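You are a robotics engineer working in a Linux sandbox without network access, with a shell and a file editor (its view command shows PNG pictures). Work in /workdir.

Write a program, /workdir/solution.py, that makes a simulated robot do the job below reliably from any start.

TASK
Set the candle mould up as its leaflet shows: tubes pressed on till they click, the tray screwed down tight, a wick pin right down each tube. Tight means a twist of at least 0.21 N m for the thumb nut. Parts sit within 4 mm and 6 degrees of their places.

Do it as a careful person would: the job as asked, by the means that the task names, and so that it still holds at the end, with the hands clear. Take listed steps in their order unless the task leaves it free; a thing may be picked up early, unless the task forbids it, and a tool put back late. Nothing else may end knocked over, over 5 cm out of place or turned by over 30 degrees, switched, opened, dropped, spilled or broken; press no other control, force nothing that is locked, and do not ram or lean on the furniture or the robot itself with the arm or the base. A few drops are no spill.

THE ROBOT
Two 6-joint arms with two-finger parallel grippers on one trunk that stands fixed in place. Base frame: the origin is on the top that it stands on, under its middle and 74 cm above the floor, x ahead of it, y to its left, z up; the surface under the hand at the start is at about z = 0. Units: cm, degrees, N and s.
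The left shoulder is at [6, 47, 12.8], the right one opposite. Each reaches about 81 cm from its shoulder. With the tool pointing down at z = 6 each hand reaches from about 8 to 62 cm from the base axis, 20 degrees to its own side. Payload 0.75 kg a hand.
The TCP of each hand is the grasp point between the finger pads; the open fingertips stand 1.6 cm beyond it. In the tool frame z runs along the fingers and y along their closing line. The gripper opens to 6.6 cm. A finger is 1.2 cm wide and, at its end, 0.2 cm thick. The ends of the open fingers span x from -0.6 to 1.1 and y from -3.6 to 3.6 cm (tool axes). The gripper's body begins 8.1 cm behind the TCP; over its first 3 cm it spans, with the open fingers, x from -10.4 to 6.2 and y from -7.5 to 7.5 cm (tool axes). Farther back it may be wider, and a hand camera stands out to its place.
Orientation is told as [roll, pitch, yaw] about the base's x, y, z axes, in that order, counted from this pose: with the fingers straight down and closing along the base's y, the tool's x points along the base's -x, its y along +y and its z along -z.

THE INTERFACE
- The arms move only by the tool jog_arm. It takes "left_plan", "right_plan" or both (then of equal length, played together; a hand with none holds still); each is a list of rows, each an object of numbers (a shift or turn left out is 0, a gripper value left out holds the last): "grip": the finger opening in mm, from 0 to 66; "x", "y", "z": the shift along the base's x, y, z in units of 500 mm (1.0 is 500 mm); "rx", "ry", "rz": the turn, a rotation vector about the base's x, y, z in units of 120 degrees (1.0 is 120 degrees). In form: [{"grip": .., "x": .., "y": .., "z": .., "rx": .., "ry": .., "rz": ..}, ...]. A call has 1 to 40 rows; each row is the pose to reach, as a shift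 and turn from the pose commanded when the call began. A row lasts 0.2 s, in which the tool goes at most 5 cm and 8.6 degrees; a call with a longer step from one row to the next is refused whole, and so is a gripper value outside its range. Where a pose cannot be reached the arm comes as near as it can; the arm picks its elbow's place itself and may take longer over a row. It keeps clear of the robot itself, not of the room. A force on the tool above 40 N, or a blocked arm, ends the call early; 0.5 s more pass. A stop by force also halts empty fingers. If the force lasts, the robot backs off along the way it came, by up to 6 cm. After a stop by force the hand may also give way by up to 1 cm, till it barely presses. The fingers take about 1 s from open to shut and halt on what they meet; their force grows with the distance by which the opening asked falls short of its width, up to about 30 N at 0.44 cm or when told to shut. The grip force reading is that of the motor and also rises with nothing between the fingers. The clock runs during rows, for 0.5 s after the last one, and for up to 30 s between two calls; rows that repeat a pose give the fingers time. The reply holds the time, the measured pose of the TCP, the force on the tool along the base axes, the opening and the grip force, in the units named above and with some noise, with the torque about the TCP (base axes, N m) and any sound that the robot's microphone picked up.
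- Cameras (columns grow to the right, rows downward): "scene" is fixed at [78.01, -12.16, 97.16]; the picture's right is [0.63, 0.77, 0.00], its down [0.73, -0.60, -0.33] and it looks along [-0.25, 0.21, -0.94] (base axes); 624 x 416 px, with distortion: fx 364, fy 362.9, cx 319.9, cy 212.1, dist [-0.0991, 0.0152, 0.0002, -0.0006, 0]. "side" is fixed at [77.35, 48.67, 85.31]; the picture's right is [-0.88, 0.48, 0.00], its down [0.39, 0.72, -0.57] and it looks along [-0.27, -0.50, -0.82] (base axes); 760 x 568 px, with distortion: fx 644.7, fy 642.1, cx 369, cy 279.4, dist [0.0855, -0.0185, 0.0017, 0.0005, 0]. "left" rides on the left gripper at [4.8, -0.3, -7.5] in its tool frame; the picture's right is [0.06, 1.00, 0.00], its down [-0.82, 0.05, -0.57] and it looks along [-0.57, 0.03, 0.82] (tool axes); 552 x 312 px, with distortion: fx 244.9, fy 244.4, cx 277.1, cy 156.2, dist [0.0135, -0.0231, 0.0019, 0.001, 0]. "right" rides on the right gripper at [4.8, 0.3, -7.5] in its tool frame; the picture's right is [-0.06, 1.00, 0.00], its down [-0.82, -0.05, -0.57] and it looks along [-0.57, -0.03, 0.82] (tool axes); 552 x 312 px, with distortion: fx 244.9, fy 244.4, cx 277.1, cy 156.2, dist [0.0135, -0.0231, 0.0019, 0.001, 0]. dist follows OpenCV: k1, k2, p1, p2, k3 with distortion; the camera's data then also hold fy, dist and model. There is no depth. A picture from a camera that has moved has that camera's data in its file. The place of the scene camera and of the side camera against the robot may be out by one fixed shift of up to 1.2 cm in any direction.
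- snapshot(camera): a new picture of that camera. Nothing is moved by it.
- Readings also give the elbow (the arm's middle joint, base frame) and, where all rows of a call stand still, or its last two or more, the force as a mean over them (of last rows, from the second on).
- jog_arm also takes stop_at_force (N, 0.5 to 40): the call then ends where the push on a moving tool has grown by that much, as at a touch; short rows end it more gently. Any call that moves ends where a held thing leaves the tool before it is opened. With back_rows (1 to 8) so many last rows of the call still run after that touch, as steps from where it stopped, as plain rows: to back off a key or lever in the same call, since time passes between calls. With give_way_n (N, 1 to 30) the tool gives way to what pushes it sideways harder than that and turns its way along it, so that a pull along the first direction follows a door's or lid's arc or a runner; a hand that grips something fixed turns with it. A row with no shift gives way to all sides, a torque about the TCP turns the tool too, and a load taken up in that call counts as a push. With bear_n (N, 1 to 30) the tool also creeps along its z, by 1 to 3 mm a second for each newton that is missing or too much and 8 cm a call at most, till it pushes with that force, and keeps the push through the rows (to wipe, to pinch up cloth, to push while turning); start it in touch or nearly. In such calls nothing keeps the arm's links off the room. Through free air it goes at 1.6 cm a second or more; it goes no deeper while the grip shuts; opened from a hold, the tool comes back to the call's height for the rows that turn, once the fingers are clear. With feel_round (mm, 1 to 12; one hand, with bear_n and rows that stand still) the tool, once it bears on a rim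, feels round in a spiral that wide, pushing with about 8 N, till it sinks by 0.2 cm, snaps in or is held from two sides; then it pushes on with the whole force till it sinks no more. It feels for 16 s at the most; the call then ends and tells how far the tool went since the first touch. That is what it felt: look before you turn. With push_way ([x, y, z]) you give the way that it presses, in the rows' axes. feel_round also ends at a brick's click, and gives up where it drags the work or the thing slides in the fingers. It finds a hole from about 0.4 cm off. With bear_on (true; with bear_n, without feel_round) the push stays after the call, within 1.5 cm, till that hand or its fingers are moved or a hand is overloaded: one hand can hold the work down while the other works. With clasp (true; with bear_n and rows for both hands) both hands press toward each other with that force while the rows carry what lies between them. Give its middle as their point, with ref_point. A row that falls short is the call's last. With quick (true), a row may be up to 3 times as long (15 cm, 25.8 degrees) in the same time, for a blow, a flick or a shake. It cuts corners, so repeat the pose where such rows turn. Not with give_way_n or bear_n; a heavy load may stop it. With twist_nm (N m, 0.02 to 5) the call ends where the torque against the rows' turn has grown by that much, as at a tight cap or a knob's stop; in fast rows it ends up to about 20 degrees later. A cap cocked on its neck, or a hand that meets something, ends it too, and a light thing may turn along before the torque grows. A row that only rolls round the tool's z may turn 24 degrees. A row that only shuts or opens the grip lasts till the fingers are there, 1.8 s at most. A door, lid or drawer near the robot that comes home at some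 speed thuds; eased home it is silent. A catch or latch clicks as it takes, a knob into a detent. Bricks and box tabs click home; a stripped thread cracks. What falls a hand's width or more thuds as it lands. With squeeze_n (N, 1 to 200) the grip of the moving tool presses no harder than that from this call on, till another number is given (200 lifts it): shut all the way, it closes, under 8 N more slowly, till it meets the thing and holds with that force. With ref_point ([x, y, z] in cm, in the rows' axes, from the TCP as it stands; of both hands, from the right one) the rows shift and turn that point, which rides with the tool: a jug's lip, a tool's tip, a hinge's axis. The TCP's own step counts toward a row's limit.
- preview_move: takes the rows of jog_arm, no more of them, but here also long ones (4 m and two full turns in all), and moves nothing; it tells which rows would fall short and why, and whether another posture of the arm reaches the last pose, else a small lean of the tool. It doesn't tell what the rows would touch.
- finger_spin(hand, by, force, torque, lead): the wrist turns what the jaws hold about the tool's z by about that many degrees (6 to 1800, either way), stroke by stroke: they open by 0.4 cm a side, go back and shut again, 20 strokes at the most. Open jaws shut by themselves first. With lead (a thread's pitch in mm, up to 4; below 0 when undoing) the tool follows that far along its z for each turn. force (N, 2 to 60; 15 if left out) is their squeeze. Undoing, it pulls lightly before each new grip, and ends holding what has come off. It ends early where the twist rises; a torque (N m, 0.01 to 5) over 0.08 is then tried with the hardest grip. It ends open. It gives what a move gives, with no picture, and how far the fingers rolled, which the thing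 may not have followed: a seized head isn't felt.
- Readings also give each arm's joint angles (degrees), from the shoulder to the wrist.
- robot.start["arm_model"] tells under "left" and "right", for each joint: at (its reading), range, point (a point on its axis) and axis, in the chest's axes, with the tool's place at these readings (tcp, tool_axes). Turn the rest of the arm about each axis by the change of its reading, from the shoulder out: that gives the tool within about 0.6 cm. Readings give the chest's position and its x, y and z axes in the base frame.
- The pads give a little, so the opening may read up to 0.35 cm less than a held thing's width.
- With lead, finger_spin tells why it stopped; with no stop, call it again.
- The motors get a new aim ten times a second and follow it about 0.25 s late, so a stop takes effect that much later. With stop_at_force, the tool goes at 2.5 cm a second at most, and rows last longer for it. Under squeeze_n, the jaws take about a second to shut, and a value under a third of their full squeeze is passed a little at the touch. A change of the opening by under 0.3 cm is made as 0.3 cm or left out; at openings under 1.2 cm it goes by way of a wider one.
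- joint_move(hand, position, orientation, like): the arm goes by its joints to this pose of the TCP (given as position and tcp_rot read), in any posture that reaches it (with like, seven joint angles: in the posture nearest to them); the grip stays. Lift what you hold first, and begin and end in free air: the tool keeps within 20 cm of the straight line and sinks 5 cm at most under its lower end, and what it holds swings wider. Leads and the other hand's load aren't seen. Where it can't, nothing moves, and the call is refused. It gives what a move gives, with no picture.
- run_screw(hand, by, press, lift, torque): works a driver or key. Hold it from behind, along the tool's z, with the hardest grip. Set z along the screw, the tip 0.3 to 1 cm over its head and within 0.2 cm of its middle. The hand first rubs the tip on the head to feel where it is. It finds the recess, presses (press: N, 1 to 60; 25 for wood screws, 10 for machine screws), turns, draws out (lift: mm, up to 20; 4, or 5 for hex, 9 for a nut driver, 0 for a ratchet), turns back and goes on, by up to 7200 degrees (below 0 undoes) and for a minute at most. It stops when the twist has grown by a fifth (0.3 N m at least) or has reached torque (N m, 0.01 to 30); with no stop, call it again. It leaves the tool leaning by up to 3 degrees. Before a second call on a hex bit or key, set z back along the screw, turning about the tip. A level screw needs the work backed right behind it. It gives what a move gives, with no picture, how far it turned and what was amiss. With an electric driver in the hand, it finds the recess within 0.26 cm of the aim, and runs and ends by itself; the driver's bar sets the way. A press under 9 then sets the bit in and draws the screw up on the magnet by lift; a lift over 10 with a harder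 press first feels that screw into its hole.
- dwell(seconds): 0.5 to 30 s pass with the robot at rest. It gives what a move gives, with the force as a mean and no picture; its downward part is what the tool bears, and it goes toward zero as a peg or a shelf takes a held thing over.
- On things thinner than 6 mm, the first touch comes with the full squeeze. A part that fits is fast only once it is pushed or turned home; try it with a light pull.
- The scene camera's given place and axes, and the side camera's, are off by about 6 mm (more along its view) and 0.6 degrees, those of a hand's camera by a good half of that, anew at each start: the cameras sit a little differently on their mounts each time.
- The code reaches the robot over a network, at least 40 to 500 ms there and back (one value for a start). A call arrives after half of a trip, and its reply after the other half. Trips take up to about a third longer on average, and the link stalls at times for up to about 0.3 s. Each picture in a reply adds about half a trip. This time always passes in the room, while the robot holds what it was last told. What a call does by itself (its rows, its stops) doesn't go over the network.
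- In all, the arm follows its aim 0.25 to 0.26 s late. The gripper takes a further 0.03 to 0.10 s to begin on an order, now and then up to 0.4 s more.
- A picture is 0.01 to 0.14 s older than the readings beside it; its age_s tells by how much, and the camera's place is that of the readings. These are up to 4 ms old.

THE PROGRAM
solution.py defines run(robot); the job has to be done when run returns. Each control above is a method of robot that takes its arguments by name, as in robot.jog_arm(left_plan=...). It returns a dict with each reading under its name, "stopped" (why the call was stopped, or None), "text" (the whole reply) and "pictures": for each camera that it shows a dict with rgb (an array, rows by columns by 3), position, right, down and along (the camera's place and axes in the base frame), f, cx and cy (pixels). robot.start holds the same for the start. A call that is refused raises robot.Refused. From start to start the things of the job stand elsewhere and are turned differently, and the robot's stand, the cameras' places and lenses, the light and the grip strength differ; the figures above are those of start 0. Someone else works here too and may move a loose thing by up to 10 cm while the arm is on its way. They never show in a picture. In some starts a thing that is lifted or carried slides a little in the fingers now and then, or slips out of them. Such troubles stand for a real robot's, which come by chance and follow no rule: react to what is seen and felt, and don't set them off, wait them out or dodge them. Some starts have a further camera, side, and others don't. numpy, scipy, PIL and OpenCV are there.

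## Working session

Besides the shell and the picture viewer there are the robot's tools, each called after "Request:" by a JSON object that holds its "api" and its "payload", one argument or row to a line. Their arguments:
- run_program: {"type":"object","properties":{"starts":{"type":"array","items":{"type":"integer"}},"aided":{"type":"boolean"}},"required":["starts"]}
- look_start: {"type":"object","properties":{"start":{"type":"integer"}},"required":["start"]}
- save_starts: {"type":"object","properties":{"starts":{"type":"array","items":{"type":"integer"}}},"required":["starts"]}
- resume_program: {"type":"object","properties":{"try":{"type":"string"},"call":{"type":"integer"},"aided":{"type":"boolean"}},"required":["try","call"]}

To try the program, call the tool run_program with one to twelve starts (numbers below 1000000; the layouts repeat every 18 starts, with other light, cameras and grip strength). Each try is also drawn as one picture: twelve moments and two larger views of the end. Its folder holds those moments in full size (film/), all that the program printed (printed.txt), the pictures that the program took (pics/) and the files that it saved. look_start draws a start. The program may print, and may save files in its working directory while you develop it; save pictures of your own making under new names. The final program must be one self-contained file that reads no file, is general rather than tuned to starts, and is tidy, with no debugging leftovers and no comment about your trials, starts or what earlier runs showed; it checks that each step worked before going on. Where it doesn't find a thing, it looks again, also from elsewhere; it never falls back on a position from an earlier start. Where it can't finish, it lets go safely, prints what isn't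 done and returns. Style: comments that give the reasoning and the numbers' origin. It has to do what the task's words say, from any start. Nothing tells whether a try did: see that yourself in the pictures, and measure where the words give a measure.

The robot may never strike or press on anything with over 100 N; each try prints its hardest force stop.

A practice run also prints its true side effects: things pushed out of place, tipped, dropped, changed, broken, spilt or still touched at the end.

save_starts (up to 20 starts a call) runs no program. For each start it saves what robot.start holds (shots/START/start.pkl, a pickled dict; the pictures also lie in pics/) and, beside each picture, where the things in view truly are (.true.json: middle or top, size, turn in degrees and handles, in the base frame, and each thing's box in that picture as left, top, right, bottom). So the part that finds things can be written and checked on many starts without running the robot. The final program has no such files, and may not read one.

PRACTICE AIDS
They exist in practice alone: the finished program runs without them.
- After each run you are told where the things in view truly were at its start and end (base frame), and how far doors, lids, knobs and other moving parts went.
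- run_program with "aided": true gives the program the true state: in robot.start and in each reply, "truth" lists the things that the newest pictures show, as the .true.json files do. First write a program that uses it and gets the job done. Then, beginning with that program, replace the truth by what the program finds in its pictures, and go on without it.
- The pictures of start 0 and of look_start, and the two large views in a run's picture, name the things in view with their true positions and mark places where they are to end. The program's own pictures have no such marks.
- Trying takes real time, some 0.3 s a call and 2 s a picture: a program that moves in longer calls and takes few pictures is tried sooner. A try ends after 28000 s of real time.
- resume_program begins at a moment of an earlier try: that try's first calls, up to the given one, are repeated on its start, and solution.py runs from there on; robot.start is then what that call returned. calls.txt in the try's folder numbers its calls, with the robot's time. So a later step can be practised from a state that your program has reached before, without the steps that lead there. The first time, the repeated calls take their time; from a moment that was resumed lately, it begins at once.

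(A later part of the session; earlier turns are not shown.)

```bash
cd /workdir && cat src/d_arm.py
```

```text
# ---------------------------------------------------------------------------------------------
# An arm has three sets of joint angles: where it is told to go (aim), what it reads (q), and
# where it truly is. Friction and sag part the first two, the filter's unknowns the last two.
# ---------------------------------------------------------------------------------------------
STICTION = np.array([0.13, 0.5, 0.42, 0.2, 0.25, 0.25])  # degrees that a joint stops short
BINDING = np.array([0.0, 0.07, 0.0, 0.0, 0.0, 0.0])  # and so much more for each N m of load
SOFTNESS = np.array([0.0, 0.135, 0.115, 0.5, 0.3, 0.0])  # degrees that it sags for a N m
GIVE = np.array([0.6, 0.17, 0.14, 1.6, 0.75, 1.6])  # degrees that it yields to a N m of pressing
SCATTER = np.array([0.04, 0.2, 0.1, 0.09, 0.09, 0.09])  # degrees by which a short move errs
SLACK = np.array([0.1, 0.12, 0.15, 0.2, 0.22, 0.2])  # degrees of error that vary with posture


def read_pose(reply, side):
    roll, pitch, yaw = reply[side + "_tcp_rot"]
    return pose(rot_z(yaw) @ rot_y(pitch) @ rot_x(roll) @ DOWN, reply[side + "_position"])


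class Arm:
    def __init__(self, belief, side, start):
        self.belief, self.side = belief, side
        self.load, self.width = None, 0.0  # what it holds, and how wide that is between the pads
        self.origin = None  # where it took that from
        self.exit = None  # while it is among things, the way by which it can leave
        self.told, self._kin = (Kinematics(start["arm_model"][side], start["chest position"]) for _ in "ab")
        # The unknowns: where the shoulder is (cm), each joint's zero, and its slack (degrees).
        self.state = np.zeros(15)
        self.span = belief.enrol(self, np.r_[0.7, 0.7, 0.3, 0.6, 0.6, 0.6, 2, 2.2, 2.2, SLACK])
        self.q = self.told.joints(read_pose(start, side))
        self.aim, self.lost = self.q.copy(), True
        self.short = np.zeros((2, 6))  # how much more lead each joint has needed lately, either way
        self._pose, self.sighted = None, False
        self.fingers = Thing(belief, "fingers", fingers_shape())
        self.fingers.put(self.pose, doubt(0.02, 0.1), self)
        self.read(start)

    def read(self, reply):
        """Take a new reading. Joints and pose are both rounded, to 0.1 degrees and 0.1 mm;
        together they tell more. The farther the joints went, the more of their slack is new."""
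        self.opening, self.squeeze = reply[self.side + "_opening"], reply[self.side + "_gripper_force"]
        self.force = np.array(reply[self.side + "_contact_force"])
        self.torque = np.array(reply[self.side + "_ft_torque"])
        q, m = np.array(reply[self.side + "_joint angles"])[REAL_JOINTS], read_pose(reply, self.side)
        rough, trust = self.told.forward(q), np.repeat((7, 1 / DEG), 3)
        rows = trust[:, None] * twists(pose(place=-m[:3, 3])) @ self.told.joint_twists(q) * DEG
        off = trust * np.r_[m[:3, 3] - rough[:3, 3], turn_vector(m[:3, :3] @ rough[:3, :3].T)]
        q = q + np.linalg.solve(rows.T @ rows + np.eye(6), rows.T @ off)
        keep = np.exp(-np.abs(q - self.q) / 25 - np.abs(q - self.q).max() / 100)
        slack, cov = slice(self.span.stop - 6, self.span.stop), self.belief.cov
        cov[slack] *= keep[:, None]
        cov[:, slack] *= keep
        cov[slack, slack] += np.diag((1 - keep ** 2) * SLACK ** 2)
        self.q, self.state = q, np.r_[self.state[:9], self.state[9:] * keep]

    @property
    def kin(self):
        self._kin.shoulder = self.told.shoulder + self.state[:3]
        return self._kin

    @property
    def error(self):
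        return self.state[3:9] + self.state[9:]

    @property
    def true(self):
        return self.q + self.error

    @property
    def pose(self):
        if self._pose is None or self._pose[0] is not self.q or self._pose[1] is not self.state:
            self._pose = self.q, self.state, self.kin.forward(self.true)
        return self._pose[2]

    def correct(self, delta):
        self.state = self.state + delta

    def since(self, state):
        return self.state - state

    def jacobian(self):
        j, joints = np.zeros((6, len(self.belief.cov))), self.kin.joint_twists(self.true) * DEG
        j[:, self.span] = np.hstack([np.eye(6, 3), joints, joints])
        return j

    def weight(self, q):
        """Gravity's torque on each joint in N m, with the links as three point masses (kg)."""
        tool, elbow, wrist, _ = self.told.links(q)
        masses = ((0.9, (self.told.shoulder + 2 * elbow) / 3, 2), (0.8, (elbow + 2 * wrist) / 3, 3),
                  (0.9, apply(tool, (0, 0, -12)), 6))
        columns, total = self.told.joint_twists(q), np.zeros(6)
        for mass, at, n in masses:
            total[:n] -= 0.098 * mass * (columns[2] + np.cross(columns[3:].T, at)[:, 2])[:n]
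        return total

    def stiction(self, q):
        return STICTION + BINDING * np.abs(self.weight(q))

    def lead(self, q, way):
        """The aim that brings the joints to rest at q when they come that way."""
        return q + way * self.stiction(q) - SOFTNESS * self.weight(q)

    def leeway(self, true):
        return self.told.leeway(true - self.error)

    def reach(self, m, leeway=3):
        """The true joints for a pose of the tool, or None if it is out of reach."""
        q = self.kin.joints(m)
        return q if q is not None and self.leeway(q) >= leeway else None

    def strain(self, q):
        """What a posture costs. With the elbow nearly straight, the robot reads forces that
        aren't there and stops."""
        return max(0, (55 - q[2]) / 12) ** 2 + max(0, (20 - self.leeway(q)) / 8) ** 2

    def parts(self, opening=None, load=True):
        """The hand and what it holds, as balls in the tool's frame."""
        balls = hand_balls(self.opening if opening is None else opening)
        return np.vstack([balls, carried(self.load, self.load.state)]) if load and self.load else balls

    def balls(self, true, parts):
        tool, elbow, wrist, _ = self.kin.links(true)
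        t = np.linspace(0, 1, 7)[:-1, None]
        links = np.vstack([self.kin.shoulder + t[2:] * (elbow - self.kin.shoulder), elbow + t * (wrist - elbow)])
        return np.c_[np.vstack([links, apply(tool, parts[:, :3])]), np.r_[np.full(LINKS, 4.2), parts[:, 3]]]


LINKS = 10  # balls along the upper arm and forearm
TRUNK = 12.0  # the robot keeps its arms so far from its own axis


def carried(thing, grip):
    balls = thing.shape.balls()
    return np.c_[apply(grip, balls[:, :3]), balls[:, 3]]


def between(balls, others):
    return (cdist(balls[:, :3], others[:, :3]) - others[:, 3]).min(1) - balls[:, 3]


class Trouble(Exception):
    """A step didn't work as planned; the caller looks again and tries anew."""


class Rig:
    """The robot with its cameras, and the things on the table."""

    def __init__(self, robot):
        start = robot.start
        self.robot, self.belief, self.things = robot, Belief(), []
        self.random, self.clicks = np.random.default_rng(0), 0
        self.arms = {side: Arm(self.belief, side, start) for side in ("left", "right")}
        self.cameras, self.samples = {}, {}
        for name, picture in start["pictures"].items():  # the doubts are those that are told
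            if name in self.arms:
                mount = inverse(read_pose(start, name)) @ given_pose(picture)
                self.cameras[name] = Frame(self.belief, mount, doubt((0.25, 0.25, 0.4), 0.4), self.arms[name])
            else:
                self.cameras[name] = Frame(self.belief, given_pose(picture), doubt((0.8, 0.8, 1.2), 0.6))

    def add(self, name, shape, kind=None):
        self.things.append(Thing(self.belief, name, shape, kind))
        return self.things[-1]

    def other(self, arm):
        return self.arms["left" if arm.side == "right" else "right"]

    def call(self, name, **arguments):
        reply = getattr(self.robot, name)(**arguments)
        for arm in self.arms.values():
            arm.read(reply)
        self.clicks += any(sound in str(reply.get("heard")) for sound in ("snap", "click"))
        return reply

    # -- looking --------------------------------------------------------------------------------

    def view(self, name, picture=None):
        picture = picture or self.robot.snapshot(camera=name)["pictures"][name]
        own, view = self.arms.get(name), View(picture, self.cameras[name])
        if own and not own.sighted and own.opening > OPEN - 0.05:
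            # The open fingers show how the camera sits on its hand, to 0.3 mm.
            own.sighted = (fit(self.belief, view, [own.fingers], least=0.7)[own.fingers] or 0) >= 0.7
        self.samples[name] = view if not own or own.opening > OPEN - 0.05 else self.samples[name]
        view.hiders = [(thing, inverse(thing.pose)) for thing in self.things if thing.found]
        for arm in self.arms.values():
            if arm is own:
                for corners in finger_outlines(arm.opening):
                    hull = cv2.convexHull(view.project(apply(arm.pose, corners)).astype(np.int32))
                    cv2.fillPoly(view.covered, [hull], 1)
                view.covered = cv2.dilate(view.covered, np.ones((9, 9), np.uint8))
            else:
                balls = arm.balls(arm.true, arm.parts(load=False))
                view.balls = np.vstack([view.balls, balls * (1, 1, 1, 1.3)])
        return view

    def vantages(self, arm, points, distances, slopes, avoid=None, dislike=lambda sight: 0):
        """Postures from which the arm's camera sees these points, the best one first. `avoid`
        holds balls where the other arm is yet to go, `dislike` prices a line of sight."""
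        mount, other, target = self.cameras[arm.side].state, self.other(arm), points.mean(0)
        options = []  # the picture is free between the fingers and, 17 degrees up, beyond their tips
        for far, slope, azimuth, roll, up in itertools.product(
                distances, slopes, range(0, 360, 20), range(0, 360, 45), (0, 17)):
            axes = leaning(azimuth, 90 - slope, roll)
            q = arm.reach(pose(axes @ rot_x(-up), target - far * axes[:, 2]) @ inverse(mount), 8)
            if q is not None:
                options.append((arm.strain(q) + far / 8 + dislike(axes[:, 2]) + norm(q - arm.true) / 300, q))
        probe, rated = copy.copy(self.samples[arm.side]), []
        probe.hiders = [(thing, inverse(thing.pose)) for thing in self.things if thing.found]
        probe.balls = other.balls(other.true, other.parts(load=False)) * (1, 1, 1, 1.3)
        for cost, q in sorted(options, key=lambda option: option[0]):
            if len(rated) >= 4 and cost > rated[3][0]:
                break
            balls = arm.balls(q, arm.parts(OPEN))
            if self.gaps(arm, balls).min() > 3 and (avoid is None or between(balls, avoid).min() > 4.5):
                probe.pose = arm.kin.forward(q) @ mount
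                rated.append((cost + 10 * (1 - probe.shows(points).mean()), q))
                rated.sort(key=lambda option: option[0])
        return [q for _, q in rated[:4]]

    # -- keeping clear --------------------------------------------------------------------------

    def gaps(self, arm, balls, but=(), alone=False, soft=()):
        """From each ball to the table, the trunk, the things and, unless `alone`, the other arm. The
        `soft` things roll or slide aside, and may be nudged by 0.7 cm."""
        flat = balls.reshape(-1, 4)
        gap = np.minimum(flat[:, 2], np.hypot(flat[:, 0], flat[:, 1]) - TRUNK) - flat[:, 3]
        for thing in self.things:
            if thing.found and thing not in but and thing is not arm.load:
                m = thing.pose
                near = np.linalg.norm(flat[:, :3] - apply(m, thing.middle), axis=1) - flat[:, 3] < thing.radius + 4
                if near.any():
                    off = thing.shape.distance(apply(inverse(m), flat[near, :3])) - flat[near, 3]
                    gap[near] = np.minimum(gap[near], np.maximum(off, 0.07 + off / 10) if thing in soft else off)
        if not alone:
            other = self.other(arm)
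            gap = np.minimum(gap, between(flat, other.balls(other.true, other.parts(load=False))) - 1.5)
        return gap.reshape(balls.shape[:-1])

    def clearance(self, arm, path, parts=None, **options):
        parts = arm.parts() if parts is None else parts
        return self.gaps(arm, np.array([arm.balls(q, parts) for q in path]), **options).min(1)

    def route(self, arm, goal, but=()):
        """Corners of a clear path in joint space. It keeps 3 cm off everything, which covers
        the joints' lag, except near its ends; it tries the direct way, then higher ones."""
        start = arm.true
        ends = self.clearance(arm, [start, goal], but=but)
        places = [arm.balls(q, arm.parts())[:, :3] for q in (start, goal)]

        def clear(a, b):
            path = np.linspace(a, b, int(np.abs((b - a) * (1, 1, 0.8, 0.4, 0.4, 0.3)).max() / 1.5) + 2)
            balls = np.array([arm.balls(q, arm.parts()) for q in path])
            off = [np.linalg.norm(balls[..., :3] - p, axis=2).max(1) for p in places]
            need = np.minimum(3, np.minimum(ends[0] + off[0] / 6, ends[1] + off[1] / 6) - 0.6)
            return (self.gaps(arm, balls, but).min(1) >= need).all()

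        def raised(q, by, wild):
            m = arm.kin.forward(q)
            back = unit((arm.kin.shoulder - m[:3, 3]) * (1, 1, 0))
            for pull in (0, 0.4, 0.8):
                above = arm.reach(shifted(m, by * (UP + pull * back)), 0)
                if above is not None:
                    break
            else:
                above = q - (0, by, 0, 0, 0, 0)
            above = above + wild * self.random.standard_normal(6) * (1, 1, 1, 2, 2, 2)
            return above if arm.leeway(above) >= 0 else q

        options = [(a, b, 0) for a in (0, 5, 12, 22) for b in (0, 5, 12, 22)]
        options.sort(key=sum)
        options += [(*self.random.uniform(3, 35, 2), wild) for wild in np.linspace(2, 25, 80)]
        for up, down, wild in options:
            corners = [start, raised(start, up, wild), raised(goal, down, wild), goal]
            if all(clear(corners[k], corners[k + 1]) for k in (1, 0, 2)):
                return corners
        raise Trouble("no clear way for the %s arm" % arm.side)

    # -- moving ---------------------------------------------------------------------------------

    def play(self, arm, aims, grip=None, **options):
        """Send aims as rows, cut finely enough for the limits on a row and on a call."""
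        rows, last = [], arm.aim
        for aim in aims:
            for n in itertools.count(int(np.abs(aim - last).max() / 7) + 1):
                steps = np.linspace(last, aim, n + 1)
                poses = [arm.told.forward(q) for q in steps]
                if (np.max([apart(a, b) for a, b in zip(poses, poses[1:])], 0) < (4, 8)).all():
                    break
            rows, last = rows + list(steps[1:]), aim
        while True:
            base, plan = arm.told.forward(arm.aim), []
            for aim in rows[:40]:
                m = arm.told.forward(aim)
                row = np.r_[(m[:3, 3] - base[:3, 3]) / 50, turn_vector(m[:3, :3] @ base[:3, :3].T) / DEG / 120]
                if plan and max(norm(row[:3]), norm(row[3:])) > 1:
                    break
                plan.append(dict(zip(("x", "y", "z", "rx", "ry", "rz"), row.tolist())))
                if grip is not None:
                    plan[-1]["grip"] = float(np.clip(10 * grip, 0, 66))
            reply = self.call("jog_arm", **{arm.side + "_plan": plan}, **options)
            arm.aim, rows = rows[len(plan) - 1], rows[len(plan):]
            if reply["stopped"] or "bear_n" in options or "give_way_n" in options:
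                arm.aim, arm.lost = arm.q.copy(), True
            for holder in self.arms.values():
                if holder.load and (holder.opening < holder.width - min(0.5, holder.width / 2)
                                    or holder is arm and "left the tool" in str(reply["stopped"])):
                    thing, holder.load = holder.load, None
                    thing.lose()
                    raise Trouble("the %s slipped out of the fingers" % thing.name)
            if reply["stopped"] or not rows:
                return reply

    def regain(self, arm):
        """After a stop the robot's own aim is unknown; joint_move names it outright."""
        if arm.lost:
            aim = arm.lead(arm.q, 0)
            m = arm.told.forward(aim)
            try:
                self.call("joint_move", hand=arm.side, position=m[:3, 3].tolist(),
                          orientation=Rotation.from_matrix(m[:3, :3] @ DOWN).as_euler("xyz", True).tolist(),
                          like=np.insert(aim, 2, 0).tolist())
                arm.aim, arm.lost = aim, False
            except self.robot.Refused:
                pass

    def follow(self, arm, path, **options):
        """Go along true joint angles, with the aim leading each joint by its friction. At the
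        end the lead is taken back, or the joints would creep on by a millimetre a second."""
        aims, last, way = [], arm.q, np.zeros(6)
        for true in path:
            q = true - arm.error
            way = np.where(np.abs(q - last) > 0.02, np.sign(q - last), way)
            if np.abs(q - last).max() > 8:
                aims.append(arm.lead(last + (q - last) / 50, way))
            aims.append(arm.lead(q, way))
            last = q
        return self.play(arm, aims + [aims[-1]] * 2 + [arm.lead(last, 0)], **options)

    def travel(self, arm, goal, but=(), grip=None):
        """Go to true joint angles through free air. Friction alone can stop a call, so a stop
        ends it only if it comes twice at the same place."""
        stops = []
        while True:
            corners = self.route(arm, goal, but)
            if arm.lost and self.clearance(arm, corners[:1], but=but)[0] > 1.5:
                self.regain(arm)
            path = [b for a, b in zip(corners, corners[1:]) if np.abs(b - a).max() > 0.01]
            if not path or not self.follow(arm, path, grip=grip)["stopped"]:
                return
            stops.append(arm.pose)
            if len(stops) > 3 or any(apart(m, arm.pose)[0] < 3 for m in stops[:-1]):
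                raise Trouble("the %s arm was stopped on its way" % arm.side)

    def glide(self, arm, goal, step=1.5, **options):
        """Go straight to a true pose, by `step` cm a row. With the elbow nearly straight,
        friction alone can stop it; then it tries again."""
        for _ in range(3):
            far, angle = apart(arm.pose, goal)
            n = int(max(far, angle / 4) / step) + 1
            path = [arm.reach(blend(arm.pose, goal, (k + 1) / n), -2) for k in range(n)]
            if any(q is None for q in path):
                raise Trouble("out of the %s arm's reach" % arm.side)
            if not self.follow(arm, path, **options)["stopped"]:
                return
            if arm.q[2] > 40:
                break
        raise Trouble("the %s hand met something" % arm.side)

    def settle(self, arm, goal, within, at=None, weights=(1, 1, 1, 3, 3, 3), tries=5):
        """Close in on a true pose by the readings. The miss is taken at the point `at`, with
        weights on its shifts and turns (cm a radian). Every joint that moves adds its own
        scatter, so only those are moved that gain more than that. Tells the miss that is left."""
        weigh = np.diag(weights) @ twists(pose(place=-(goal[:3, 3] if at is None else at)))
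        for left in range(tries, -1, -1):
            target = arm.reach(goal, -2)
            if target is None:
                raise Trouble("out of the %s arm's reach" % arm.side)
            columns = weigh @ arm.kin.joint_twists(arm.true) * DEG
            miss = columns @ (target - arm.true)
            if norm(miss) < within or not left:
                return norm(miss)
            best, noise = (np.inf,), np.linalg.norm(columns, axis=0) * SCATTER
            for chosen in list(itertools.product((0, 1), repeat=6))[1:]:
                some = columns * chosen
                step = np.linalg.solve(some.T @ some + np.eye(6) * 0.02 ** 2, some.T @ miss)
                best = min(best, (norm(some @ step - miss) ** 2 + norm(noise * chosen) ** 2, list(step)))
            way, q = np.sign(best[1]), arm.q + best[1]
            aim = arm.lead(q, way) + way * arm.short[(way > 0) * 1, range(6)]
            if self.play(arm, [aim] * 3 + [arm.lead(q, 0)])["stopped"]:
                raise Trouble("the %s hand met something" % arm.side)
            arm.short[(way > 0) * 1, range(6)] += 0.4 * (way * (q - arm.q)).clip(-0.4, 0.4)

    def press(self, arm, point, pushes, travel):
        """Push straight down at a point of the tool with these forces in turn, till there is a
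        click or it has sunk by `travel`. Left to itself, the soft wrist would give way sideways
        and tip the work over; so each joint is told its share, and what still strays is led back."""
        goal, clicks, extra = arm.pose, self.clicks, np.zeros(6)
        for push in [*pushes, 0]:
            sunk = apply(goal, point)[2] - apply(arm.pose, point)[2]
            push *= self.clicks == clicks and sunk < travel and not arm.lost
            q = arm.kin.joints(shifted(goal, -sunk * UP)) - arm.error
            share = -push / 100 * (twists(pose(place=-apply(arm.pose, point))) @ arm.kin.joint_twists(arm.true))[2]
            extra = (extra + 0.6 * (q - arm.q)) * (push > 0)
            self.play(arm, [arm.lead(q, (share / 2).clip(-1, 1)) + GIVE * share + extra] * 4)
            if not push:
                return

    def grip(self, arm, opening):
        return self.play(arm, [arm.aim], grip=opening)
```

```bash
cd /workdir && cat src/e_find.py src/f_bench.py
```

```text
# ---------------------------------------------------------------------------------------------
# Finding things: every way of lying is tried at every place, in all pictures at once; the best
# guesses are then fitted, and one is believed only if the pictures have most of its edges.
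# ---------------------------------------------------------------------------------------------
TABLE = (14, 78, -64, 64)  # x and y from, to: what the two arms can reach in front of them


def ground(rig, thing, places):
    """The height of what a thing would rest on at these places; NaN under the leaflet."""
    height = np.zeros(len(places))
    for under in rig.things:
        if under.found and under is not thing and under.shape.boxes and under.parent is None:
            x, y, z = apply(inverse(under.pose), places).T
            corner = under.shape.boxes[0][1]
            if under.name == "leaflet":  # its flap reaches 20 cm back
                height[(np.abs(x) < corner[0] + 1) & (0 < y) & (np.hypot(y, z) < 21)] = np.nan
            elif not thing.shape.boxes:
                height[(np.abs(x) < corner[0]) & (np.abs(y) < corner[1])] += corner[2]
    return height


def sweep(rig, views, thing, poses, region, step):
    """Scores and poses of the best places. Over a tile a thing's outline keeps its looks."""
    side, paint, guesses = 12 if len(views) > 1 else 20, thing.shape.paint, []
    tile = grid(np.arange(0, side, step), np.arange(0, side, step), [0])
    for x, y in itertools.product(*(np.arange(a, b - 1, side) + side / 2 for a, b in (region[:2], region[2:]))):
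        offsets = tile - tile.mean(0)
        offsets[:, 2] = ground(rig, thing, offsets + (x, y, 0))
        offsets = offsets[np.isfinite(offsets[:, 2])]
        scores = np.zeros((len(poses), len(offsets)))
        for view in views:
            middle = apply(poses[0], thing.middle) + (x, y, 0)
            depth, at = (middle - view.eye) @ view.pose[:3, 2], view.project(middle + offsets)
            if depth < 8 or not ((at > -20) & (at < view.size + 20)).all(1).any():
                continue
            moves = (at - view.project(middle)).astype(np.float32)[:, None]
            blur = min((1.2, 2.5, 5), key=lambda b: abs(b - 0.7 * step * view.focal[0] / depth))
            for score, m in zip(scores, poses):
                trace = Trace(view, thing, shifted(m, (x, y, 0)))
                if trace.weight > 3:
                    pick = np.searchsorted(np.cumsum(trace.weights), (np.arange(48) + 0.5) / 48 * trace.weight)
                    score += view.nearness(paint, blur, view.way(trace.normals[pick]),
                                           trace.uv[pick].astype(np.float32) + moves).mean(1)
                    for sign, spots in zip((0.8, -0.8), trace.spots()):
                        at = view.project(spots[::len(spots) // 24 + 1]).astype(np.float32) + moves
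                        score += sign * view.painted(paint, at).sum(1) / max(1, at.shape[1])
        for k in np.argsort(-scores, axis=None)[:100]:
            which, where = divmod(k, len(offsets))
            guesses.append((scores[which, where], shifted(poses[which], offsets[where] + (x, y, 0))))
    kept = []
    for score, m in sorted(guesses, key=lambda g: -g[0])[:600]:  # of near guesses, two unlike ones
        close = [other for _, other in kept if norm(other[:3, 3] - m[:3, 3]) < 0.7 * thing.radius + 0.8]
        if len(close) < 2 and all(apart(m, other) > (1.2, 0) or apart(m, other)[1] > 20 for other in close):
            kept.append((score, m))
    return [m for score, m in kept if score > 0.3 * kept[0][0]]


def backing(views, thing):
    """How well the views bear a thing out where it is thought to be, 0 to 1."""
    traces = [t for view in views for t in gather(view, [thing])[0]]
    weights = np.sqrt([t.weight for t in traces])
    return weights @ [t.support() * (0.4 + 0.6 * t.colour()) for t in traces] / (weights.sum() + 1)


def overlap(a, b):
    """How deep thing a lies in thing b. A tube may stand round a peg."""
    points = np.vstack([a.shape.spots, a.middle])
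    return -b.shape.distance(apply(inverse(b.pose) @ a.pose, points)).min()


def ways_of_lying(thing):
    """Groups of poses over the origin, the doubt about such a guess, and the search's step."""
    def round_about(yaws, tilt=0, x=0.0, z=0.0):
        return [pose(rot_z(yaw)) @ pose(rot_y(tilt), (x, 0, z)) for yaw in yaws]

    if thing.name == "leaflet":  # it leans back, toward the robot
        return ([[m @ pose(rot_x(-LEAFLET_LEAN)) for m in round_about(range(54, 127, 3))]],
                doubt((5, 5, 0.01), (1.5, 0.01, 3)), 0.8)
    if thing.name == "tube":  # on its side or on end
        return ([round_about(range(0, 180, 6), 90, z=TUBE_RADIUS[thing.kind]), round_about([0], z=TUBE_LENGTH / 2)],
                doubt((5, 5, 0.2), (3, 3, 5)), 0.5)
    if thing.name == "nut":  # flat; leaning on a board's edge, or on its rim
        return ([round_about([0], z=NUT_HEIGHT / 2),
                 [m for tilt, z in ((22, 1.1), (45, 1.5), (90, 1.5)) for m in round_about(range(0, 360, 30), tilt, z=z)]],
                doubt((5, 5, 0.3), 8), 0.4)
    if thing.name == "pin":  # on its tip and its head
        return [round_about(range(0, 360, 4), 87, -PIN_LENGTH / 2, 0.15)], doubt((5, 5, 0.2), (3, 3, 4)), 0.4
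    yaws = range(0, 360 if thing.name == "pin board" else 180, 6 if "board" in thing.name else 4)
    if thing.name == "foot" and thing.pose[:3, 3].any():  # its seats keep their ends
        yaws = np.arange(-88, 90, 4) + heading(thing.pose[:, 0])
    return [round_about(yaws)], doubt((5, 5, 0.005), (0.01, 0.01, 3)), 0.6


def find(rig, views, wanted, region, least):
    """Look for these things, which are of one name, and put down those that show."""
    for view in views:
        view.hiders = [(thing, None) for thing in rig.things if thing.found and not thing.parent in wanted]
        gather(view, [])
    views = sorted(views, key=lambda view: view.eye[2] / view.focal[0])
    rest, saved, tried = [view.leftovers() for view in views], rig.belief.save(), []

    def try_at(thing, m):
        thing.put(m, ways_of_lying(thing)[1])
        for view in views:
            fit(rig.belief, view, [thing], least=0.35, within=0.4)
        if thing.place[2] < m[2, 3] and not thing.shape.boxes:  # it can't have sunk into the table
            sunk = min(m[2, 3], width(thing) / 2) - thing.place[2]
            rig.belief.learn(thing.shifts(thing.place)[2:], [max(0, sunk)], [0.05 if sunk > 0 else 10])

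    for thing in {thing.kind: thing for thing in wanted}.values():
        groups, _, step = ways_of_lying(thing)
        for poses in groups:
            for m in sweep(rig, rest, thing, poses, region, step)[:3 + (len(wanted) if len(poses) > 1 else 0)]:
                try_at(thing, m)
                tried.append((backing(views, thing), thing.kind, thing.pose))
                rig.belief.restore(saved)
                thing.found = False
    # A slim tube's outline fits the bright part of a stout one, but not the other way round.
    for support, kind, m in sorted(tried, key=lambda t: -t[0] * (1.2 if t[1] == "stout" else 1)):
        for thing in [t for t in wanted if t.kind == kind and not t.found and support > least][:1]:
            thing.put(m, ways_of_lying(thing)[1])
            thing.found = not any(max(overlap(thing, other), overlap(other, thing)) > 0.5 for other in rig.things
                                  if other.found and thing not in (other, other.parent))
            if thing.found:
                try_at(thing, m)
    return tried


# ---------------------------------------------------------------------------------------------
# Keeping track of the things of the job.
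# ---------------------------------------------------------------------------------------------
PARKED = np.array([-10.0, -25, 90, 0, 80, 0])  # joints: folded back, out of all cameras' way


def square(middle, half):
    return middle[0] - half, middle[0] + half, middle[1] - half, middle[1] + half


class Bench(Rig):
    def __init__(self, robot):
        super().__init__(robot)
        self.leaflet, self.foot, self.tray = (self.add(*part) for part in (
            ("leaflet", leaflet_shape()), ("foot", foot_shape()), ("tray", tray_shape())))
        self.tube_board = self.add("tube board", tube_board_shape())
        self.pin_board = self.add("pin board", pin_board_shape())
        # One more than there are of each kind, so that a mistaken one doesn't crowd out a true one.
        self.tubes = [self.add("tube", tube_shape(kind), kind) for kind in ("slim", "stout") * 3]
        self.nuts = [self.add("nut", nut_shape()) for _ in range(3)]
        self.pins = [self.add("pin", pin_shape()) for _ in range(4)]
        self.fixed = [name for name in self.cameras if name not in self.arms]

    def landmarks(self):
        """Large things that rest on the table; the arms are corrected by them."""
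        return [thing for thing in (self.foot, self.tray, self.tube_board, self.pin_board)
                if thing.found and thing.parent not in self.arms.values()]

    def look(self, name, *things, least=0.3):
        """Take a picture; fit the landmarks to it, and then these things one by one."""
        view = self.view(name)
        view.verdict = fit(self.belief, view, [t for t in self.landmarks() if t not in things])
        for thing in things:
            view.verdict.update(fit(self.belief, view, [thing], least))
        return view

    def review(self, name):
        """Look, and seek anew the landmarks that aren't where they were."""
        view = self.look(name)
        for thing, support in view.verdict.items():
            if support is not None and support < 0.3 and not thing.parent and Trace(view, thing).weight > 30:
                self.seek_nearby(thing, [view])
        return view

    def seek_nearby(self, thing, views):
        """Someone may have moved it by 10 cm. If it doesn't show, it is left where it was."""
        saved, thing.found = self.belief.save(), False
        views = views + [self.look(name) for name in self.fixed if views[0].camera is not self.cameras[name]]
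        find(self, views, [thing], square(thing.place, 12), 0.4)
        if thing.found:
            return True
        self.belief.restore(saved)
        thing.found = True
        return False

    def park(self, *arms):
        for arm in arms or self.arms.values():
            if np.abs(arm.true - PARKED).max() > 5:
                self.travel(arm, PARKED, grip=None if arm.load else OPEN)

    def go(self, arm, goal, **options):
        """Travel, with the other arm parked first if it is in the way."""
        other = self.other(arm)
        try:
            if between(arm.balls(goal, arm.parts()), other.balls(other.true, other.parts())).min() > 6:
                return self.travel(arm, goal, **options)
        except Trouble:
            pass
        self.park(other)
        self.travel(arm, goal, **options)

    def overlook(self, point, distances=(32, 38), slopes=(90, 75, 60, 45), arm=None):
        """Bring a hand camera over a point, and tell what it sees; None if neither gets there."""
        points = point + grid((-10, 0, 10), (-10, 0, 10), [0])
        for arm in [arm] if arm else sorted(self.arms.values(), key=lambda a: norm(a.kin.shoulder - point)):
            if not arm.load:
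                for q in self.vantages(arm, points, distances, slopes, dislike=lambda sight: 3 + 3 * sight[2])[:2]:
                    try:
                        self.go(arm, q, grip=OPEN)
                        return self.review(arm.side)
                    except Trouble:
                        pass

    def hunt(self, pool, near, enough):
        """Look over the table, outward from `near`, for things of one name till `enough` gives a
        result. What was known of the loose ones in sight is dropped: they roll, or someone moves them."""
        wide = [self.review(name) for name in self.fixed]
        spots = [p for p in near * (1, 1, 0) + grid(np.arange(-4, 5) * 18, np.arange(-7, 8) * 18, [2])
                 if TABLE[0] < p[0] < TABLE[1] and TABLE[2] < p[1] < TABLE[3]]
        for thing in pool:
            thing.found = thing.found and (thing.parent is not None or np.abs(thing.place - near)[:2].max() > 15)
        for spot in sorted(spots, key=lambda p: norm(p - near)):
            view = self.overlook(spot)
            if view:
                find(self, [view] + wide, [thing for thing in pool if not thing.found], square(spot, 18), 0.33)
                result = enough()
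                if result:
                    return result
        raise Trouble("no %s is to be seen where a hand can take it" % pool[0].name)

    def survey(self):
        """Find the large things from above before anything moves, then let each hand's camera
        see the foot from two sides, which shows how its joints read wrong."""
        start = [self.view(name, picture) for name, picture in self.robot.start["pictures"].items()]
        wide = [view for view in start if view.camera is self.cameras["scene"]]
        large = [self.leaflet, self.foot, self.tube_board, self.pin_board, self.tray]
        for second in (False, True):
            for thing in large:
                if not thing.found:
                    find(self, wide, [thing], TABLE, 0.35)
            for arm in self.arms.values():
                self.regain(arm)
            self.park()
            wide = [self.look(name) for name in self.fixed]
        for thing in large[1:]:
            if not thing.found:
                self.hunt([thing], self.foot.place if self.foot.found else np.array([45.0, 0, 0]), lambda: thing.found)
        for pin, hole in zip(self.pins, PIN_HOLES):
            pin.put(self.pin_board.pose @ pose(None, (*hole, BOARD_TOP)), doubt(0.05, 1), self.pin_board)
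        for arm in self.arms.values():
            for distances, slopes in (((36,), (90, 75, 60)), ((24,), (50, 35))):
                self.overlook(self.foot.place + 2 * UP, distances, slopes, arm)
            self.park(arm)
```

```bash
cd /workdir && cat src/g_plan.py src/h_hand.py
```

```text
# ---------------------------------------------------------------------------------------------
# Choosing how to take a thing: the grip has to suit both where it lies and where it is to go.
# ---------------------------------------------------------------------------------------------
PAD_MIDDLE = 0.3  # the pads' middle along the tool's x
HOVER = 7.0  # from this far off the hand takes a last look
SPINS = [pose(rot_z(a)) for a in range(0, 360, 15)]
FLIP = pose(rot_x(180))
# How far a thing is lifted off its place, and from how far over its goal it is lowered.
RISES = {"tube": (6, 4), "tray": (4, 4), "nut": (4, 4), "pin": (6.5, 11)}
DETOUR = 6  # what it costs to set a thing down and take it anew

Grip = collections.namedtuple("Grip", "cost pose width")  # the tool in the thing's frame
Stance = collections.namedtuple("Stance", "cost pose way")  # the tool there; its way to and fro
Plan = collections.namedtuple("Plan", "cost arm thing grip take give goal")


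def grip_at(point, tilt, roll, depth, azimuth=0):
    """The tool in a thing's frame, with this point of it between the pads, `depth` beyond the TCP."""
    return pose(leaning(azimuth, tilt, roll), point) @ pose(None, (-PAD_MIDDLE, 0, -depth))


def low_grip(x, y, floor, tilt, roll, azimuth=0):
    """A grip whose fingertips stay 3 mm above the height `floor`, on which the thing rests."""
    return grip_at((x, y, floor + 0.3 + 0.7 * math.cos(tilt * DEG) + 0.55 * math.sin(tilt * DEG)),
                   tilt, roll, 0.9, azimuth)


def width(thing):
    return 2 * {"tube": TUBE_RADIUS.get(thing.kind), "nut": NUT_RADIUS, "pin": PIN_HEAD_RADIUS,
                "tray": TRAY_WIDTH / 2}[thing.name]


def grips(thing, poor):
    """The ways to hold it. A grip's tilt is the one that it will have on the mould."""
    leans, across = list(itertools.product((0, 10, 20, 30, 40, 50, 60, 70), (0, 180))), width(thing)
    if thing.name == "tube":  # pressing is the harder for the wrist, the more it is tilted
        places = [(z, 1.15) for z in (3.7, 2.5, 0.5, -1.5)] + [(3.7, 0.5)] if poor else [(2.5, 0.5), (0.5, 0.5)]
        return [Grip((tilt / 60) ** 2 + abs(2.5 - z) / 3 + (roll == 0) / 2, grip_at((0, 0, z), tilt, roll, depth), across)
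                for tilt in range(25, 76 + 10 * poor, 10) for roll in (0, 180) for z, depth in places]
    if thing.name == "tray":  # across both walls, or by one; it is light enough to be held at an end
        holds = [(x, y, 0) for x in ((6, 9) if poor else (0, 3, 7)) for y in (0, -2.62, 2.62)]
        holds += [(10, y, 90 * way) for y in ((-1.4, 1.4) if poor else (0,)) for way in (-1, 1)]
        return [Grip((tilt / 50) ** 2 + (x / 7) ** 2 + (y != 0 or azimuth != 0) / 2,
                     low_grip(-x, y, TRAY_FLOOR, tilt + 5 * poor, roll, azimuth), TRAY_WALL if y or azimuth else across)
                for tilt, roll in leans for x, y, azimuth in holds]
    if thing.name == "nut":
        return [Grip((tilt / 30) ** 2, low_grip(0, 0, -NUT_HEIGHT / 2, tilt, roll), across) for tilt, roll in leans]
    return [Grip((tilt / 60) ** 2, grip_at((0, 0, PIN_LENGTH - 0.9), tilt, roll, 0.9), across) for tilt, roll in leans]


def likenesses(thing, m, flips=False):
    """The poses in which the thing looks just as it does in this one."""
    if thing.name == "tray":
        return [m, m @ SPINS[12]]
    if abs(m[2, 2]) < 0.99:  # let one of them have the hand straight above
        m = m @ pose(rot_z(heading(-m[2, :2])))
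    return [m @ flip @ spin for flip in (np.eye(4), FLIP)[:1 + (flips and thing.name != "pin")] for spin in SPINS]


class Planner(Bench):
    def crowding(self, arm, poses, parts, but):
        """What it costs to be so near to things. The farther a part of the arm is from the
        fingertips, the more room it needs."""
        joints = [arm.reach(m, 0) for m in poses]
        if any(q is None for q in joints):
            return np.inf
        balls = np.array([arm.balls(q, parts) for q in joints])
        need = 0.25 + 0.1 * np.linalg.norm(balls[0, :, :3] - poses[0][:3, 3], axis=1)
        soft = [thing for thing in self.tubes + self.nuts if thing.parent is None]
        gaps = self.gaps(arm, balls, but, alone=True, soft=soft)
        tight = (2 - gaps / need).clip(0) ** 2
        return np.inf if gaps.min() < 0 else tight.max() + 0.05 * tight.sum() / len(poses)

    def stance(self, arm, poses, opening, rise, bound=np.inf, but=()):
        """The cheapest of these tool poses from which the hand can also go up by `rise`."""
        options, parts, best = [], hand_balls(min(OPEN, opening)), Stance(bound, None, None)
        for m in poses:
            q = arm.reach(m) if m[2, 2] < 0.1 and abs(m[2, 1]) < 0.75 else None
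            above = None if q is None else arm.reach(shifted(m, rise * UP))
            if above is not None:
                options.append((max(arm.strain(q), arm.strain(above)) + 4 * m[2, 1] ** 2, m))
        for cost, m in sorted(options, key=lambda option: option[0]):
            if cost < best.cost:
                cost += self.crowding(arm, [m], parts, but)
            for extra, way in enumerate((-m[:3, 2], unit(UP - m[:3, 2]), UP)):
                if cost + extra / 3 < best.cost:
                    path = [shifted(m, way * d) for d in (1.5, 3, 5, HOVER)]
                    total = cost + extra / 3 + self.crowding(arm, path, parts, but)
                    best = Stance(total, m, way) if total < best.cost else best
        return best

    def extend(self, plans, m, giving, bound=np.inf, every=False):
        """Add to each plan a stance for taking or giving its thing in pose m. Tells the plans that
        cost less than `bound`, the cheapest first; unless `every`, only that one counts."""
        longer, thing = [], plans[0].thing if plans else None
        poses = plans and likenesses(thing, m, flips=not giving)
        for plan in plans:
            if plan.cost < bound:
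                stance = self.stance(plan.arm, [m @ plan.grip.pose for m in poses], plan.grip.width + 1.6 - 0.6 * giving,
                                     RISES[thing.name][giving], bound - plan.cost, [thing] * (not np.allclose(m, thing.pose)))
                if stance.pose is not None:
                    longer.append(plan._replace(cost=plan.cost + stance.cost, **{"give" if giving else "take": stance}))
                    bound = bound if every else longer[-1].cost
        return sorted(longer, key=lambda plan: plan.cost)

    def endings(self, blanks, goals):
        """The ways to give a thing at the goals, each a kind and a pose in the foot's frame. Those
        far from the thing's side of the table come first: a filled place is in the hand's way."""
        thing = blanks[0].thing
        shoulder = min((arm.kin.shoulder for arm in self.arms.values()), key=lambda s: norm(s - thing.place))
        order = sorted(goals, key=lambda key: -norm((self.foot.pose @ goals[key][1])[:3, 3] - shoulder))
        plans = [plan._replace(cost=plan.cost + 9 * skipped, goal=key)
                 for skipped, key in enumerate(order) if goals[key][0] == thing.kind
                 for plan in self.extend(blanks, self.foot.pose @ goals[key][1], True, every=True)]
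        return sorted(plans, key=lambda plan: plan.cost)

    def spots(self, thing):
        """Poses for a small thing to stand on bare wood, 4 cm clear of all else and of the edge."""
        places = grid(np.arange(26, 67, 5), np.arange(-50, 51, 5), [0])
        room = np.min([other.shape.distance(apply(inverse(other.pose), places + UP)) for other in self.things
                       if other.found and other is not thing], 0)
        view = self.samples["scene"]
        rings = view.project(places[:, None] + grid((-4, -2, 0, 2, 4), (-4, -2, 0, 2, 4), [0]))
        bare = (view.painted("wood", rings) > 0.4).mean(1) > 0.9
        places = places[bare & (room > 4) & (ground(self, self.nuts[0], places) == 0)]
        height = {"tube": TUBE_LENGTH / 2, "nut": NUT_HEIGHT / 2}.get(thing.name)
        return [pose(None, place + height * UP) for place in self.random.permutation(places) if height]

    def choose(self, pool, goals, poor=False):
        """The best plan for any loose thing of the pool, or None. Its goal is one of the given
        ones, or else the pose on the table from which the thing is to be taken anew."""
        kinds = [kind for kind, _ in goals.values()]
        blanks = {thing: [Plan(grip.cost, arm, thing, grip, None, None, None) for arm in self.arms.values()
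                          for grip in grips(thing, False) + grips(thing, True) * poor]
                  for thing in pool if thing.found and thing.parent in (None, self.pin_board) and thing.kind in kinds}
        endings = {thing: self.endings(plans, goals) for thing, plans in blanks.items()}
        best = Plan(np.inf, *[None] * 6)
        for thing, plans in endings.items():
            best = (self.extend(plans, thing.pose, False, best.cost) or [best])[0]
        for thing, plans in endings.items():
            spare = best.cost - DETOUR - (plans[0].cost if plans else np.inf)
            beginnings = self.extend(blanks[thing], thing.pose, False, spare, every=True) if spare > 0 else []
            for spot in self.spots(thing) if beginnings else ():
                for first in self.extend(beginnings, spot, True, best.cost - DETOUR - plans[0].cost)[:1]:
                    for second in self.extend(plans, spot, False, best.cost - DETOUR - first.cost)[:1]:
                        best = first._replace(cost=first.cost + second.cost + DETOUR, goal=spot)
        if not poor and (not best.arm or max(best.take.cost, best.give.cost) > 6):
            return self.choose(pool, goals, True)
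        return best if best.arm else None


# ---------------------------------------------------------------------------------------------
# Taking a thing, and putting it into its place.
# ---------------------------------------------------------------------------------------------
class Handler(Planner):
    def inspect(self, arm, thing):
        """From close by: is it there, and is a tube of the kind that it seemed? Tells which."""
        view, m = self.review(arm.side), thing.pose
        kinds = [thing] + [t for t in self.tubes if thing in self.tubes and not t.found and t.kind != thing.kind][:1]
        saved, results, parent = self.belief.save(), [], thing.parent
        for kind, again in itertools.product(kinds, (False, True)):
            thing.found = False
            view.hiders = [(t, None) for t in self.things if t.found]
            lying = kind is not thing and abs(m[2, 2]) < 0.7
            doubts = doubt((1, 1, 0.25), (4, 4, 7)) if again else doubt((0.3, 0.3, 0.15), 3)
            kind.put(shifted(m, UP * (width(kind) - width(thing)) / 2 * lying),
                     np.minimum(doubts, ways_of_lying(kind)[1]), parent)
            fit(self.belief, view, [kind])
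            support = Trace(view, kind).support()
            odds = backing([view], kind) + support - 0.15 * norm(kind.place - m[:3, 3]) - 0.2 * (kind is not thing)
            results.append((odds, support, kind, self.belief.save()))
            self.belief.restore(saved)
            kind.found = False
        _, support, kind, state = max(results, key=lambda result: result[0])
        if support < 0.45:
            thing.lose()
            return None
        self.belief.restore(state)
        kind.found = True
        return kind

    def take(self, plan):
        """Tells False if the thing isn't as the plan has it; nothing is touched then."""
        arm, thing, way, grip = plan.arm, plan.thing, plan.take.way, plan.grip.pose
        thing.relabel(inverse(thing.pose) @ plan.take.pose @ inverse(grip))
        was = thing.pose
        self.go(arm, arm.reach(shifted(plan.take.pose, HOVER * way), 0), grip=OPEN)
        if self.inspect(arm, thing) is not thing or (np.array(apart(was, thing.pose)) > (0.8, 8)).any():
            return False
        arm.exit, arm.width = way, plan.grip.width
        self.glide(arm, shifted(thing.pose @ grip, 3.5 * way), grip=min(OPEN, arm.width + 1.6))
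        thing.loosen(np.minimum(doubt(0.15, 1.5), ways_of_lying(thing)[1]))
        if (self.look(arm.side, thing).verdict[thing] or 0) < 0.3:
            raise Trouble("the %s has moved" % thing.name)
        self.settle(arm, shifted(thing.pose @ grip, 3.5 * way), 0.3, tries=2)
        for back in (0.8, 0):
            self.glide(arm, shifted(thing.pose @ grip, back * way), step=0.8)
            self.settle(arm, shifted(thing.pose @ grip, back * way), 0.15, tries=2)
        self.grip(arm, 0)
        if not -min(0.45, arm.width / 2) < arm.opening - arm.width < 0.25:
            raise Trouble("the fingers closed to %.1f cm on the %s" % (arm.opening, thing.name))
        # The pads centre it and square it up; along them it stays where it was.
        held = inverse(arm.pose) @ thing.pose
        held[:3, :3] = swing(held[:3, :3] @ grip[:3, 1], (0, 1, 0)) @ held[:3, :3]
        held[1, 3] -= apply(held, grip[:3, 3])[1]
        thing.put(arm.pose @ held, doubt((0.25, 0.08, 0.25), (1.5, 3, 1.5)), arm, arm.pose[:3, :3])
        arm.load, arm.origin = thing, was
        self.glide(arm, shifted(arm.pose, RISES[thing.name][0] * UP))
        arm.exit = None
        self.look_at_load(arm, [arm.side], 1)
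        return True

    def fetch(self, pool, near, goals):
        """Get one of the pool's things into a hand, in a grip that suits one of the goals."""
        plan = None
        for _ in range(8):
            plan = plan and self.choose(pool, goals) or self.hunt(pool, near, lambda: self.choose(pool, goals))
            near = plan.thing.place
            if self.take(plan):
                if not isinstance(plan.goal, np.ndarray):
                    return plan
                self.put_down(plan.arm, plan.goal)
        raise Trouble("no %s came into a hand" % pool[0].name)

    def look_at_load(self, arm, cameras, slid):
        """It may have slid along the pads or turned between them, by about `slid` times 3 mm.
        The own camera is so near that it sees the load well or not at all."""
        axes, thing = arm.pose[:3, :3], arm.load
        for scale in (slid, 4):
            thing.loosen(doubt((0.3, 0.03, 0.3), (0.7, 4, 0.7)) * scale, axes, arm.pose[:3, 3])
            seen = [self.look(name, thing, least=0.55 if name == arm.side else 0.35).verdict[thing] for name in cameras]
            if max(support or 0 for support in seen) > 0.45:
                return
        raise Trouble("the %s isn't in the fingers as it should be" % thing.name)

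    def aligned(self, arm, target):
        """The tool's pose that puts its load there, turning a round one as little as can be."""
        m = arm.load.pose
        if arm.load is self.tray:
            m = min(likenesses(self.tray, target), key=lambda option: apart(option, m)[1])
        else:
            m = pose(swing(m[:3, 2], target[:3, 2]) @ m[:3, :3], target[:3, 3])
        return m @ inverse(arm.load.state)

    def bring(self, arm, target):
        """Carry the load to above the target. Tells the stance in which it is to be let go."""
        thing, rise = arm.load, RISES[arm.load.name][1]
        poses = [m @ inverse(thing.state) for m in likenesses(thing, target)]
        give = self.stance(arm, poses, arm.width + 1, rise, but=[thing])
        if give.pose is None:
            raise Trouble("the %s can't be put in place as it is held" % thing.name)
        self.go(arm, arm.reach(shifted(give.pose, rise * UP), 0))
        return give

    def watch(self, arm, points, poses, across):
        """Have the other hand's camera look at these points, from clear of these poses of the
        tool and across the line of sight of the camera `across`. Tells the cameras to use."""
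        other, sight = self.other(arm), unit((points.mean(0) - self.cameras[across].place) * (1, 1, 0))
        joints = [q for q in (arm.reach(m, 0) for m in poses) if q is not None]
        avoid = np.vstack([arm.balls(q, arm.parts(OPEN)) for q in joints + [arm.true]])
        dislike = 1.5 if across == arm.side else 6
        for q in self.vantages(other, points, (17, 21, 26), (20, 35, 50), avoid, lambda s: dislike * (s @ sight) ** 2):
            try:
                self.travel(other, q, grip=OPEN)
                self.review(other.side)
                return [other.side, arm.side]
            except Trouble:
                if not arm.load:
                    raise
        self.park(other)
        return [arm.side] + self.fixed

    def line_up(self, arm, cameras, target, height, fit):
        """Look and correct till the load is `height` over the target, which is given in the
        foot's frame. Tells the doubt about where its tips are."""
        for _ in range(5):
            goal = shifted(self.aligned(arm, self.foot.pose @ target), height * UP)
            at, weights = apply(goal @ arm.load.state, fit.tips).mean(0), (1, 1, 0.3, fit.lever, fit.lever, fit.span)
            if self.settle(arm, goal, fit.within, at, weights, tries=0) < fit.within:
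                break
            if apart(arm.pose, goal)[0] > 0.6:
                self.glide(arm, goal, step=0.8)
            self.settle(arm, goal, 0.7 * fit.within, at, weights)
            self.look_at_load(arm, cameras, 0.1)
        rows = [arm.load.shifts(tip, self.foot)[:2] for tip in apply(arm.load.pose, fit.tips)]
        return math.sqrt(max(np.linalg.eigvalsh(r @ self.belief.cov @ r.T)[-1] for r in rows))

    def height(self, thing, target, fit):
        return (apply(inverse(self.foot.pose @ target) @ thing.pose, fit.tips) - fit.tips)[:, 2].max()

    def enter(self, arm, target, fit, tries=5):
        """Carry the load over its place and start it into it. A camera tells little about the
        distance along its line of sight, so in doubt, or after a miss, it looks from another side."""
        give, thing, across = self.bring(arm, self.foot.pose @ target), arm.load, arm.side
        arm.exit = give.way
        for attempt in range(tries):
            points = apply(self.foot.pose @ target, fit.mouth)
            cameras = self.watch(arm, points, [shifted(give.pose, d * give.way) for d in (0, HOVER)], across)
            across = cameras[0]
            self.look_at_load(arm, cameras, 0.1 if attempt == 1 else 1)
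            if self.line_up(arm, cameras, target, fit.entry + fit.gap, fit) > fit.within / 2 and not attempt:
                continue
            self.glide(arm, shifted(arm.pose, -(fit.gap + fit.dip) * UP), step=0.4)
            self.look_at_load(arm, cameras, 0.4)
            if self.height(thing, target, fit) < fit.entry - fit.dip / 2:
                return cameras
            self.glide(arm, shifted(arm.pose, (fit.gap + 0.3) * UP), step=0.4)
        raise Trouble("the %s doesn't go into its place" % thing.name)

    def let_go(self, arm, parent=None):
        """Open the fingers just enough, and leave by the way that was planned."""
        thing, arm.load = arm.load, None
        if thing:
            thing.put(thing.pose, doubt(0.15, 2), parent)
        self.grip(arm, min(OPEN, arm.width + 1))
        way, arm.exit = arm.exit, None
        self.glide(arm, shifted(arm.pose, HOVER * way))

    def put_down(self, arm, spot):
        """Stand the load on the table. The arm is soft, so it may aim 1 mm too low."""
        arm.exit = self.bring(arm, spot).way
        self.look_at_load(arm, [arm.side], 1)
        for height in (0.7, -0.1):
            self.glide(arm, shifted(self.aligned(arm, spot), height * UP), step=0.6)
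        self.let_go(arm)
```

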